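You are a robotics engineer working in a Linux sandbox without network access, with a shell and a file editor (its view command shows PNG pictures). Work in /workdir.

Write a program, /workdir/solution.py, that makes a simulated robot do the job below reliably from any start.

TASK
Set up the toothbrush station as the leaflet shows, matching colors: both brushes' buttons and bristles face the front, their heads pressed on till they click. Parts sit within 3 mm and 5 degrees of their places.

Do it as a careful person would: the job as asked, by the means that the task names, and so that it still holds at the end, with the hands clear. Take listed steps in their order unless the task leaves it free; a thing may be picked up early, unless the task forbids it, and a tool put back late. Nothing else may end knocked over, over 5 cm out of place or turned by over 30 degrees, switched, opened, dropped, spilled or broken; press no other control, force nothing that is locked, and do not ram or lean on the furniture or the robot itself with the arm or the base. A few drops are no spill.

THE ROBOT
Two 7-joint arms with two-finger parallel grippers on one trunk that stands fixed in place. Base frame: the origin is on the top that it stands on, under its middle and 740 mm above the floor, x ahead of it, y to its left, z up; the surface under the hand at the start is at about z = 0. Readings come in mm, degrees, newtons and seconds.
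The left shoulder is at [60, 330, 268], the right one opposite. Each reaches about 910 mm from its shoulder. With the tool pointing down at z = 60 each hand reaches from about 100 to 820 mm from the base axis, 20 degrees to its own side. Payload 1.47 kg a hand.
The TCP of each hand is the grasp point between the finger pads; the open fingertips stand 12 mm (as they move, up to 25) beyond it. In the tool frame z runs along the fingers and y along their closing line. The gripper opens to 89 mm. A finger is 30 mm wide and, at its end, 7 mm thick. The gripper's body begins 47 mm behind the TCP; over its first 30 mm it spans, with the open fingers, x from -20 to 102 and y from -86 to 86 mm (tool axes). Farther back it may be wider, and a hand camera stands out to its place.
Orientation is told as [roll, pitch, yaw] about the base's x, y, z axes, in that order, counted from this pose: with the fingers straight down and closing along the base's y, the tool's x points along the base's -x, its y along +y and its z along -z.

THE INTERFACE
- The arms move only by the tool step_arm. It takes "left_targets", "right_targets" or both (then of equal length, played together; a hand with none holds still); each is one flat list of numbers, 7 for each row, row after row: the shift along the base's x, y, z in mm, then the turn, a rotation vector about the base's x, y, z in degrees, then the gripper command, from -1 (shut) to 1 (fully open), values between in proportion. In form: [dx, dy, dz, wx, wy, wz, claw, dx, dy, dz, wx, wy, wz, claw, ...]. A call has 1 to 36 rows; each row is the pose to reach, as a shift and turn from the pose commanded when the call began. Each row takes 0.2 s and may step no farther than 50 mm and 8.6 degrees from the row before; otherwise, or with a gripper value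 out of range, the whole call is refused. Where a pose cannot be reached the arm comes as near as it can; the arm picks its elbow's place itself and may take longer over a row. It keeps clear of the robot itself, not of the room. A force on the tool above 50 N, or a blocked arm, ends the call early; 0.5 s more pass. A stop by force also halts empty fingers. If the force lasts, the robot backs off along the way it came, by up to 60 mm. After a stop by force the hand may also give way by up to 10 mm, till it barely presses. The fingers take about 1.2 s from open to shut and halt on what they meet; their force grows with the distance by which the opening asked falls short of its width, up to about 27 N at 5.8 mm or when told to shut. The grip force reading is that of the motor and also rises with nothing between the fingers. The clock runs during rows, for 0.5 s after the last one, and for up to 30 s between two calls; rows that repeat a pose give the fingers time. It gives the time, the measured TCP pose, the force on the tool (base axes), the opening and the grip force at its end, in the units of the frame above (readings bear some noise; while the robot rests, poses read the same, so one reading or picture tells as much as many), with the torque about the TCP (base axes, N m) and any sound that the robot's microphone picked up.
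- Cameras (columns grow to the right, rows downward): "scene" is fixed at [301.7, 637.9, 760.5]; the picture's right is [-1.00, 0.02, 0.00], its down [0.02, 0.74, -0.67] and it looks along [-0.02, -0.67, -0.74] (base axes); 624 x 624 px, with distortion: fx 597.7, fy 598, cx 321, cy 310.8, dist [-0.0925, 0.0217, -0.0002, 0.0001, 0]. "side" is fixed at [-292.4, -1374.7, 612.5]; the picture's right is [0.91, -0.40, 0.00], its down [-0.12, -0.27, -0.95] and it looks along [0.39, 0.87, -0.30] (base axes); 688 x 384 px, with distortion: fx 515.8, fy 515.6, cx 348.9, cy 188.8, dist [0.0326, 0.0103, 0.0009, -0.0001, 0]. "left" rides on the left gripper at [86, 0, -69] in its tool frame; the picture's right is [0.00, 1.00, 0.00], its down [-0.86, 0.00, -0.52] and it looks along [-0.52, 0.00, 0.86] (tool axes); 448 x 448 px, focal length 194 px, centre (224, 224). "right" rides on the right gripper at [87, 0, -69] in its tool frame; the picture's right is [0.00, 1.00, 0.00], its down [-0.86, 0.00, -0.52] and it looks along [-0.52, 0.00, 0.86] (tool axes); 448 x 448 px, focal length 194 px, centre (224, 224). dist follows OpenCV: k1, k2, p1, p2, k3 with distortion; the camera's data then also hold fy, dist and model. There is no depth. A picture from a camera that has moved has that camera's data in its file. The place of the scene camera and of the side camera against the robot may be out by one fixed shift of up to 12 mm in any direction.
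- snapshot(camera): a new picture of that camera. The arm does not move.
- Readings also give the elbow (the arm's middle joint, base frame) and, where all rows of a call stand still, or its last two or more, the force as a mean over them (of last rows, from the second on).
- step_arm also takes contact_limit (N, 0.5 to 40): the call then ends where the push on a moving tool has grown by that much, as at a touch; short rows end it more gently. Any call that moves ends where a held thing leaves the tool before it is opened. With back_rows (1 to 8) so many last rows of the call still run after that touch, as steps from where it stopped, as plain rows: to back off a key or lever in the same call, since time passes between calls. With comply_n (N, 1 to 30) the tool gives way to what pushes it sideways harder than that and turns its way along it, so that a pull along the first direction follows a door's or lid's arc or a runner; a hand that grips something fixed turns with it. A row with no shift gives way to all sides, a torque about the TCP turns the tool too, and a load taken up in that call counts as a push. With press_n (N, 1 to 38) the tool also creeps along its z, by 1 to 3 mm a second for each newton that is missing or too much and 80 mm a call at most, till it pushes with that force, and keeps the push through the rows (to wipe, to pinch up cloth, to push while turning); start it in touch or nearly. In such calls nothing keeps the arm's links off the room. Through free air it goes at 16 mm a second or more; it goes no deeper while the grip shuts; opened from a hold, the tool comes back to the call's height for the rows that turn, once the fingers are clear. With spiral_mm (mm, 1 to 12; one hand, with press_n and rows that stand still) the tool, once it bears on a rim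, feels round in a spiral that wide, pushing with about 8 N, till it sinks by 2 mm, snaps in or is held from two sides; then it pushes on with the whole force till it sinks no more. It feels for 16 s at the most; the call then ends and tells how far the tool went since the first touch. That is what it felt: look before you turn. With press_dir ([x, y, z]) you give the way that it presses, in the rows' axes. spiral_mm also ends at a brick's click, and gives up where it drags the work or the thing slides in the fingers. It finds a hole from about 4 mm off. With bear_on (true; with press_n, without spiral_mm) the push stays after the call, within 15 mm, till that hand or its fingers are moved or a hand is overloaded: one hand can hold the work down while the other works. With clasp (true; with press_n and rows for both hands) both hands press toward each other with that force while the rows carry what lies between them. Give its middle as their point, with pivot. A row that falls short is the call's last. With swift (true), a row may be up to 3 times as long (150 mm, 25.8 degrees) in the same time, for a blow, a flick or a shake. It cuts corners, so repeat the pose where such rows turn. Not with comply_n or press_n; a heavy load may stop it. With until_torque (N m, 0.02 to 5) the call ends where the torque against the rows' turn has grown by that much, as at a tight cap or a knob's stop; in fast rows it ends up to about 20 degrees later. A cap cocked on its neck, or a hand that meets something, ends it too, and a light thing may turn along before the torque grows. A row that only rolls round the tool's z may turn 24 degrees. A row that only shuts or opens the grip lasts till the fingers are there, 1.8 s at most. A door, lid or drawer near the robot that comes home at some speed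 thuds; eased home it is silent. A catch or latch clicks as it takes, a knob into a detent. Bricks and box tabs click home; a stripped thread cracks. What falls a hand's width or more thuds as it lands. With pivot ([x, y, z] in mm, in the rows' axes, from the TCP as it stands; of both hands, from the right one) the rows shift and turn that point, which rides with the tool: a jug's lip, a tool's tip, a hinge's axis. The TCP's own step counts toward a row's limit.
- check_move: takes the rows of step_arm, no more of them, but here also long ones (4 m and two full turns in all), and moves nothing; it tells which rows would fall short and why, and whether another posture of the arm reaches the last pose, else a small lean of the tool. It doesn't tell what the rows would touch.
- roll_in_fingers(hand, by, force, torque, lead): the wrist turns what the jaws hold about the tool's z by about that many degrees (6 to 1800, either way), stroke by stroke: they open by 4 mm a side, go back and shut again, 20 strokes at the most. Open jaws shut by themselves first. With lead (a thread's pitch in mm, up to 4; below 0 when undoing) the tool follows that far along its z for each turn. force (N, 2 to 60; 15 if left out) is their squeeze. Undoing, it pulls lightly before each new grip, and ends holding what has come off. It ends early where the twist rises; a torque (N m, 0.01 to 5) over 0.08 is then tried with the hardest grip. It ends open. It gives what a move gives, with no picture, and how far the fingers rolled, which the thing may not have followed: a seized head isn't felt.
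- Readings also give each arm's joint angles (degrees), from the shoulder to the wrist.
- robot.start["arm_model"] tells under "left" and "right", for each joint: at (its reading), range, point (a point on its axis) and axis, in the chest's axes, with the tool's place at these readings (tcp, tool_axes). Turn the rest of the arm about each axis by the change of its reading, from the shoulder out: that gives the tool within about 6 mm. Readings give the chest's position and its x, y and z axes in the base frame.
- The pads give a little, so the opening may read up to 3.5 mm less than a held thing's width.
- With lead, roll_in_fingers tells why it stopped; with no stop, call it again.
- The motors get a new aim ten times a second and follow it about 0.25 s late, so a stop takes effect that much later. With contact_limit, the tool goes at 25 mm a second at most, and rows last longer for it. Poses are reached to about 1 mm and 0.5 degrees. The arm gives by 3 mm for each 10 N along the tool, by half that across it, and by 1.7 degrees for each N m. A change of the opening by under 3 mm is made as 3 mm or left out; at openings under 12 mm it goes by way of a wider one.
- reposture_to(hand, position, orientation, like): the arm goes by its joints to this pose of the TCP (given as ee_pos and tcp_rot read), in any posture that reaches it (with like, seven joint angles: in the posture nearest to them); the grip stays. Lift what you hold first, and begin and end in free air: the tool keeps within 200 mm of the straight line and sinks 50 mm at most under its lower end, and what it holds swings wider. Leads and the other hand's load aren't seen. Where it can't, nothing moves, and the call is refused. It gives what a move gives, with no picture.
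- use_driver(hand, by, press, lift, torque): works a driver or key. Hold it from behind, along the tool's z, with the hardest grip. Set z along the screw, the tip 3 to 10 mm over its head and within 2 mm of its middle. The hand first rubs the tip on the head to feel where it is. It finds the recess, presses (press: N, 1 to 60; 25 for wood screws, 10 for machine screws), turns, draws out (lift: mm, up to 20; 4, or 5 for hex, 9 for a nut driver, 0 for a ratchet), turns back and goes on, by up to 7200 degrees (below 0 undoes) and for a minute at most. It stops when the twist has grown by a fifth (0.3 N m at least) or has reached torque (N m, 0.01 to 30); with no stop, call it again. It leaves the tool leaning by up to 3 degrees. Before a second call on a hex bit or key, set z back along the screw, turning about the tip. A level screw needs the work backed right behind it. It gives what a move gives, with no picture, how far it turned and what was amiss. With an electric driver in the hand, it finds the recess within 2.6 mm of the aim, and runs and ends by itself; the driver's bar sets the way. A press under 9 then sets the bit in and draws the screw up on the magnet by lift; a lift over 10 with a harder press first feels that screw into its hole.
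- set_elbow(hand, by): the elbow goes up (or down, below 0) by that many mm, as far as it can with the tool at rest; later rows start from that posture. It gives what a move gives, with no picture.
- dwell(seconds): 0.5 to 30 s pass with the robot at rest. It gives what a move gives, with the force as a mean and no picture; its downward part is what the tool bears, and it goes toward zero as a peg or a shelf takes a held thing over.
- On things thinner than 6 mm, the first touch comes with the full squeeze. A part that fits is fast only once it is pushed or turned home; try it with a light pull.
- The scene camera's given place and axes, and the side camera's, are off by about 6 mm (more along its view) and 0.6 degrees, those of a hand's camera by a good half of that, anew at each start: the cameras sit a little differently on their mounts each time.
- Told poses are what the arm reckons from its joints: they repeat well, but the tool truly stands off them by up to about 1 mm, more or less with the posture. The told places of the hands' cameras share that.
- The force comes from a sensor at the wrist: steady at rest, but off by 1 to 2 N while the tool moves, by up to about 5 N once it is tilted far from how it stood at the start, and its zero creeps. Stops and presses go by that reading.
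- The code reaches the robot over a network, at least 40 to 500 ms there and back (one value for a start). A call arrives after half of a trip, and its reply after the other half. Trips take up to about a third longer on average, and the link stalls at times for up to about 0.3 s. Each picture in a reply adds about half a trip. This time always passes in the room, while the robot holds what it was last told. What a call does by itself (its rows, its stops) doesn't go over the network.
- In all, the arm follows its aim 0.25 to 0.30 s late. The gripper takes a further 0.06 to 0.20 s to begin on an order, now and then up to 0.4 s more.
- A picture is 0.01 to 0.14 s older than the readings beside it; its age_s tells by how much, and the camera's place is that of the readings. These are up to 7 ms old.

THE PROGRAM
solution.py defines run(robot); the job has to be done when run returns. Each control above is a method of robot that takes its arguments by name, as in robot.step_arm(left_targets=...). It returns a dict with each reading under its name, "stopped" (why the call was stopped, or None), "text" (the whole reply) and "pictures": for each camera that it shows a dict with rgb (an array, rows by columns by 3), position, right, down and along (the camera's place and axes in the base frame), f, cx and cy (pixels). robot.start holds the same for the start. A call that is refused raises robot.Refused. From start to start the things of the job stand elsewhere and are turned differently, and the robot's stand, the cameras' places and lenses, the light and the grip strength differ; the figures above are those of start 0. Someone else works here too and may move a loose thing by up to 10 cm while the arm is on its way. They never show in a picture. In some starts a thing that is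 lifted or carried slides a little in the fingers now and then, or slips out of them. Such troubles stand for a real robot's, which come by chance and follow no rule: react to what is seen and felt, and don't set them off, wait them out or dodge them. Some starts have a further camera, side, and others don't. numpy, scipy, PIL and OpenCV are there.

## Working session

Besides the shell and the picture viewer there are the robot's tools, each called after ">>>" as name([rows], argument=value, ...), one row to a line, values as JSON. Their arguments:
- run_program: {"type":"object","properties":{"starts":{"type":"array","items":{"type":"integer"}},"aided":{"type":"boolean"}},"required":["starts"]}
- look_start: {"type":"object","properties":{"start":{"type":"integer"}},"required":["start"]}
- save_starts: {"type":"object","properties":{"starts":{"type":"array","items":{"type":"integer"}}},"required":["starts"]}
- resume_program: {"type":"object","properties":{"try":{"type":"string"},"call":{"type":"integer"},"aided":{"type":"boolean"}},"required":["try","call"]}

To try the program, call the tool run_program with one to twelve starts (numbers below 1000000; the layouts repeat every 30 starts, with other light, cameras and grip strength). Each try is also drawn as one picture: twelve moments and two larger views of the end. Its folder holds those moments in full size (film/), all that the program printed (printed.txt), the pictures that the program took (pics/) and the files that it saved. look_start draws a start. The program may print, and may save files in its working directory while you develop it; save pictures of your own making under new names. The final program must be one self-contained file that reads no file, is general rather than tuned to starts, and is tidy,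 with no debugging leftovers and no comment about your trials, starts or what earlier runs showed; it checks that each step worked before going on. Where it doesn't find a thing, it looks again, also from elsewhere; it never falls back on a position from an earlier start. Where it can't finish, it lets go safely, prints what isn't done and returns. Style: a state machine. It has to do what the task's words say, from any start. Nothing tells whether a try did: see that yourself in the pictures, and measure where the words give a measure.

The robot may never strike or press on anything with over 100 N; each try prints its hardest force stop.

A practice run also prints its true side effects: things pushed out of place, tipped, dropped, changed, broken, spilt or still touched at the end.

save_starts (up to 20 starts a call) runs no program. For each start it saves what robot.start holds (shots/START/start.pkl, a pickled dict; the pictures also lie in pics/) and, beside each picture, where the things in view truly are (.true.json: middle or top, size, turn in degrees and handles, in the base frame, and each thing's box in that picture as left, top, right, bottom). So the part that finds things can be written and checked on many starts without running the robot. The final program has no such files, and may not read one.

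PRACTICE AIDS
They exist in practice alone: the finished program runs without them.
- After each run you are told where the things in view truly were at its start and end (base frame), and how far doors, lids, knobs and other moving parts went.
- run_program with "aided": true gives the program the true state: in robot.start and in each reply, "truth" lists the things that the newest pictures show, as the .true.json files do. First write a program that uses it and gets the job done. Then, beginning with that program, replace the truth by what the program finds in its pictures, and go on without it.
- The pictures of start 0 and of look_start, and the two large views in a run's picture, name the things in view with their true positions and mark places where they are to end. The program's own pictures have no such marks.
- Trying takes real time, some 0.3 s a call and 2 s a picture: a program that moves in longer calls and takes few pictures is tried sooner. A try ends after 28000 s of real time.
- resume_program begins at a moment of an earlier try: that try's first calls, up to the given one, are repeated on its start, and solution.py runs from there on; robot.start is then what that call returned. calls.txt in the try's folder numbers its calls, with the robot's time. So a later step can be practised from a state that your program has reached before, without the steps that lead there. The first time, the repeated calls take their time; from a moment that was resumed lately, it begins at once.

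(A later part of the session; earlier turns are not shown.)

View /tmp/d.png

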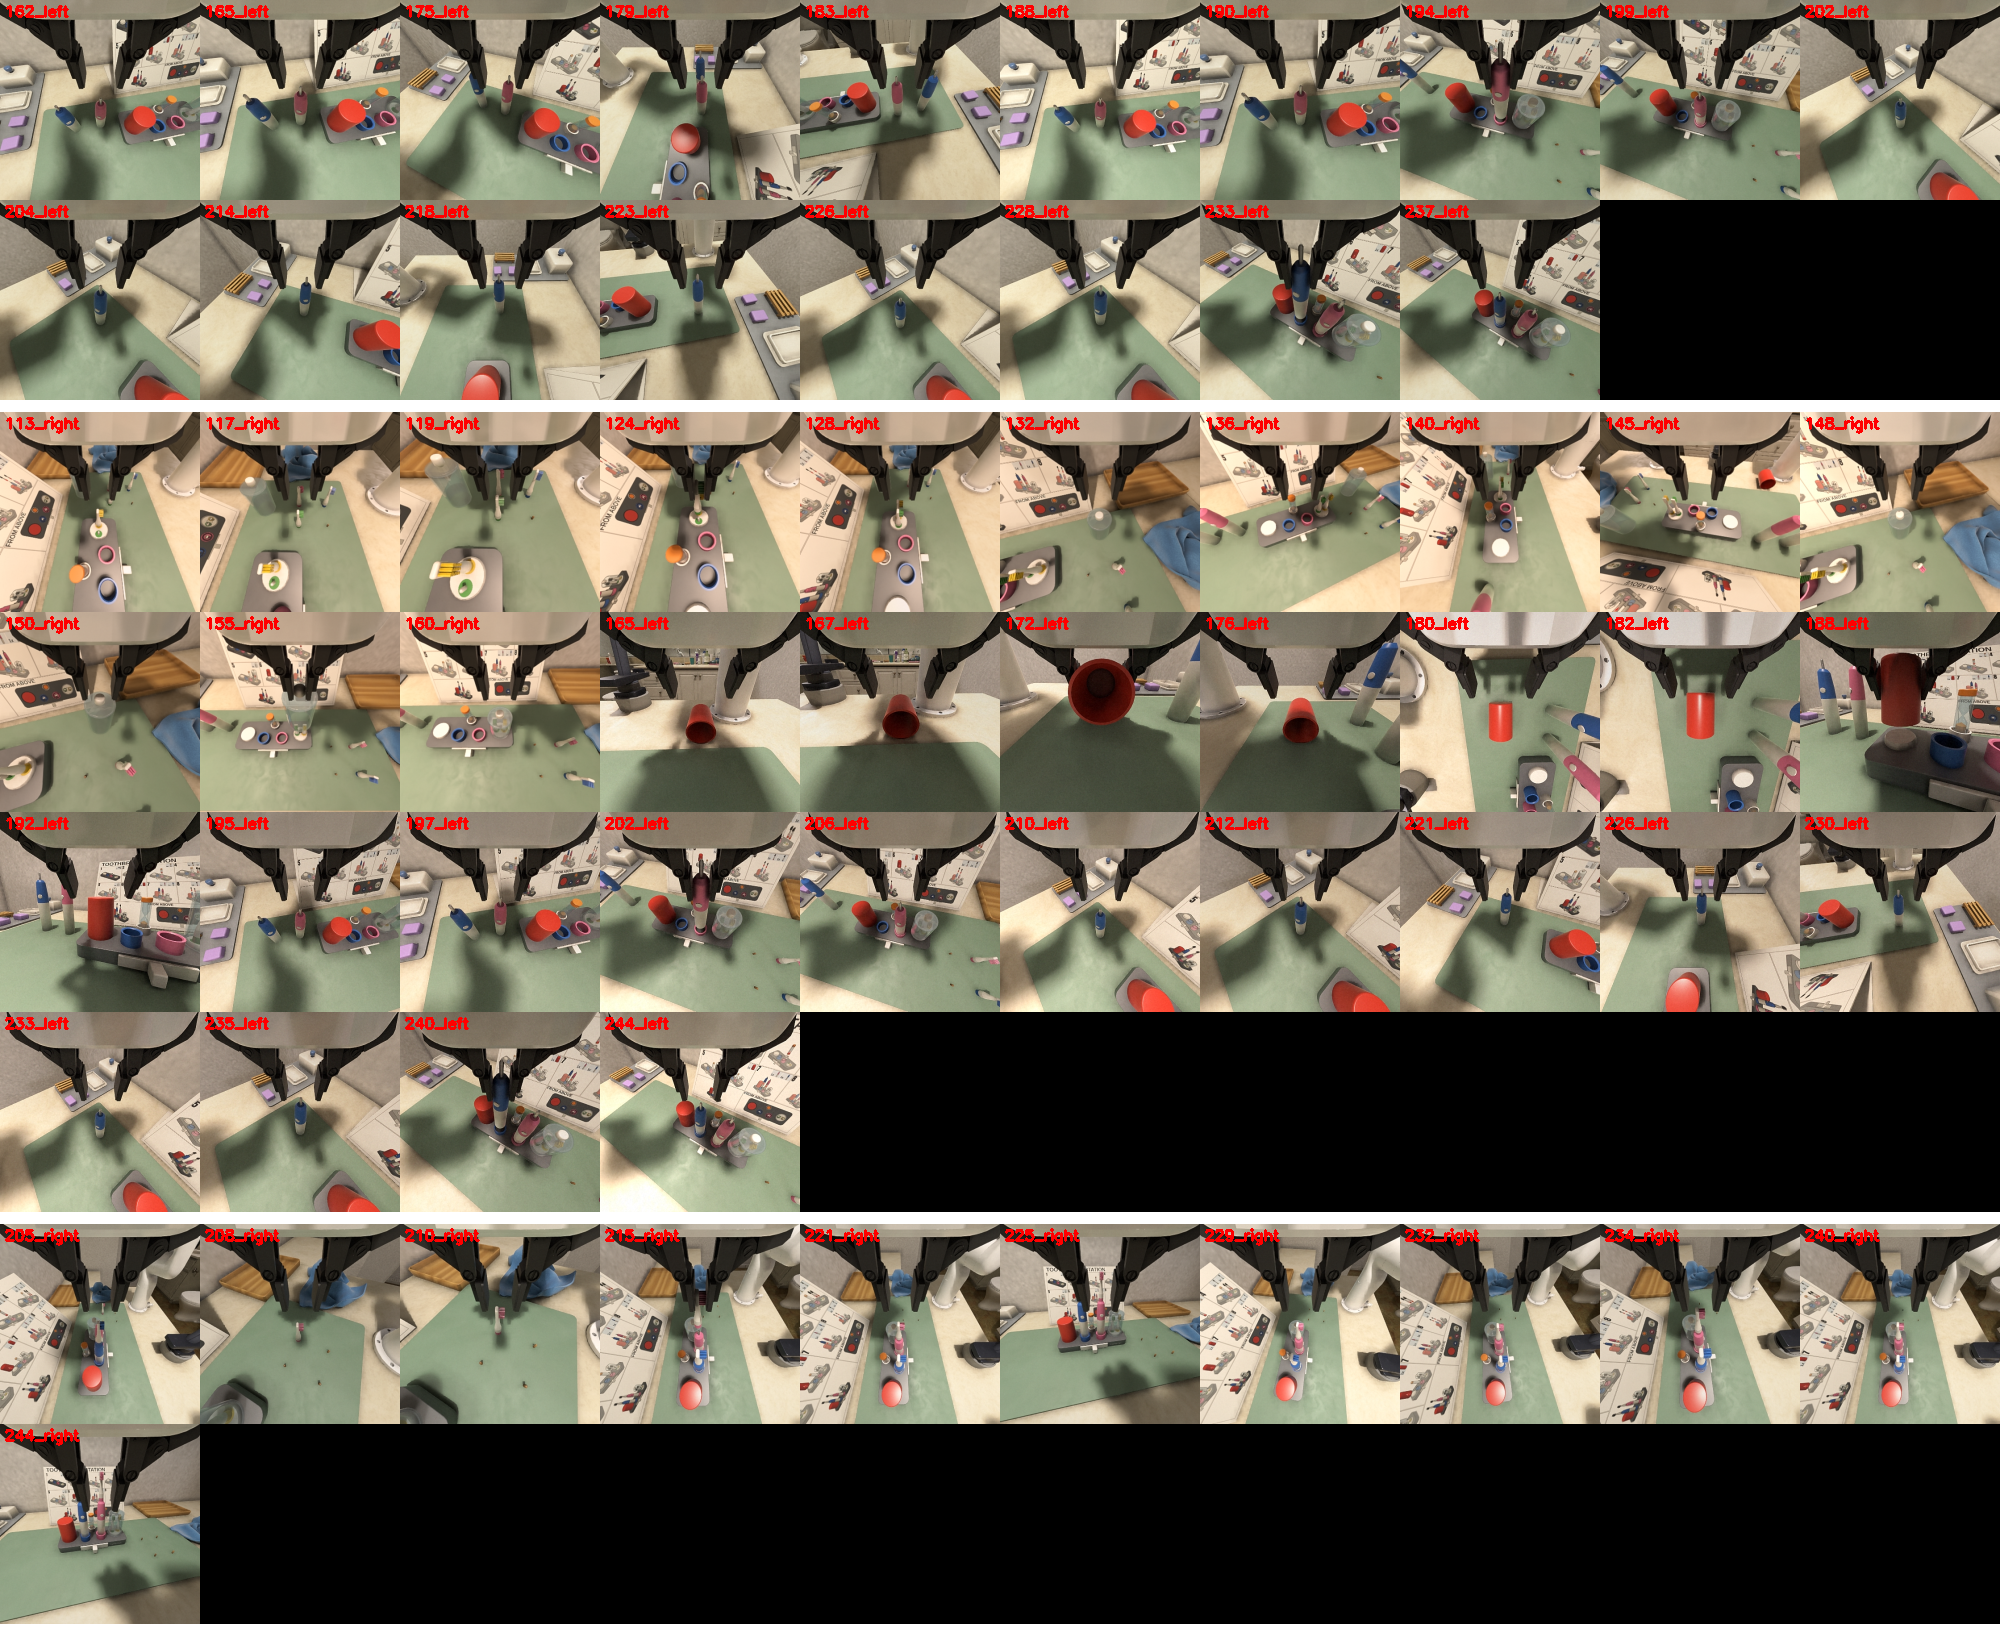

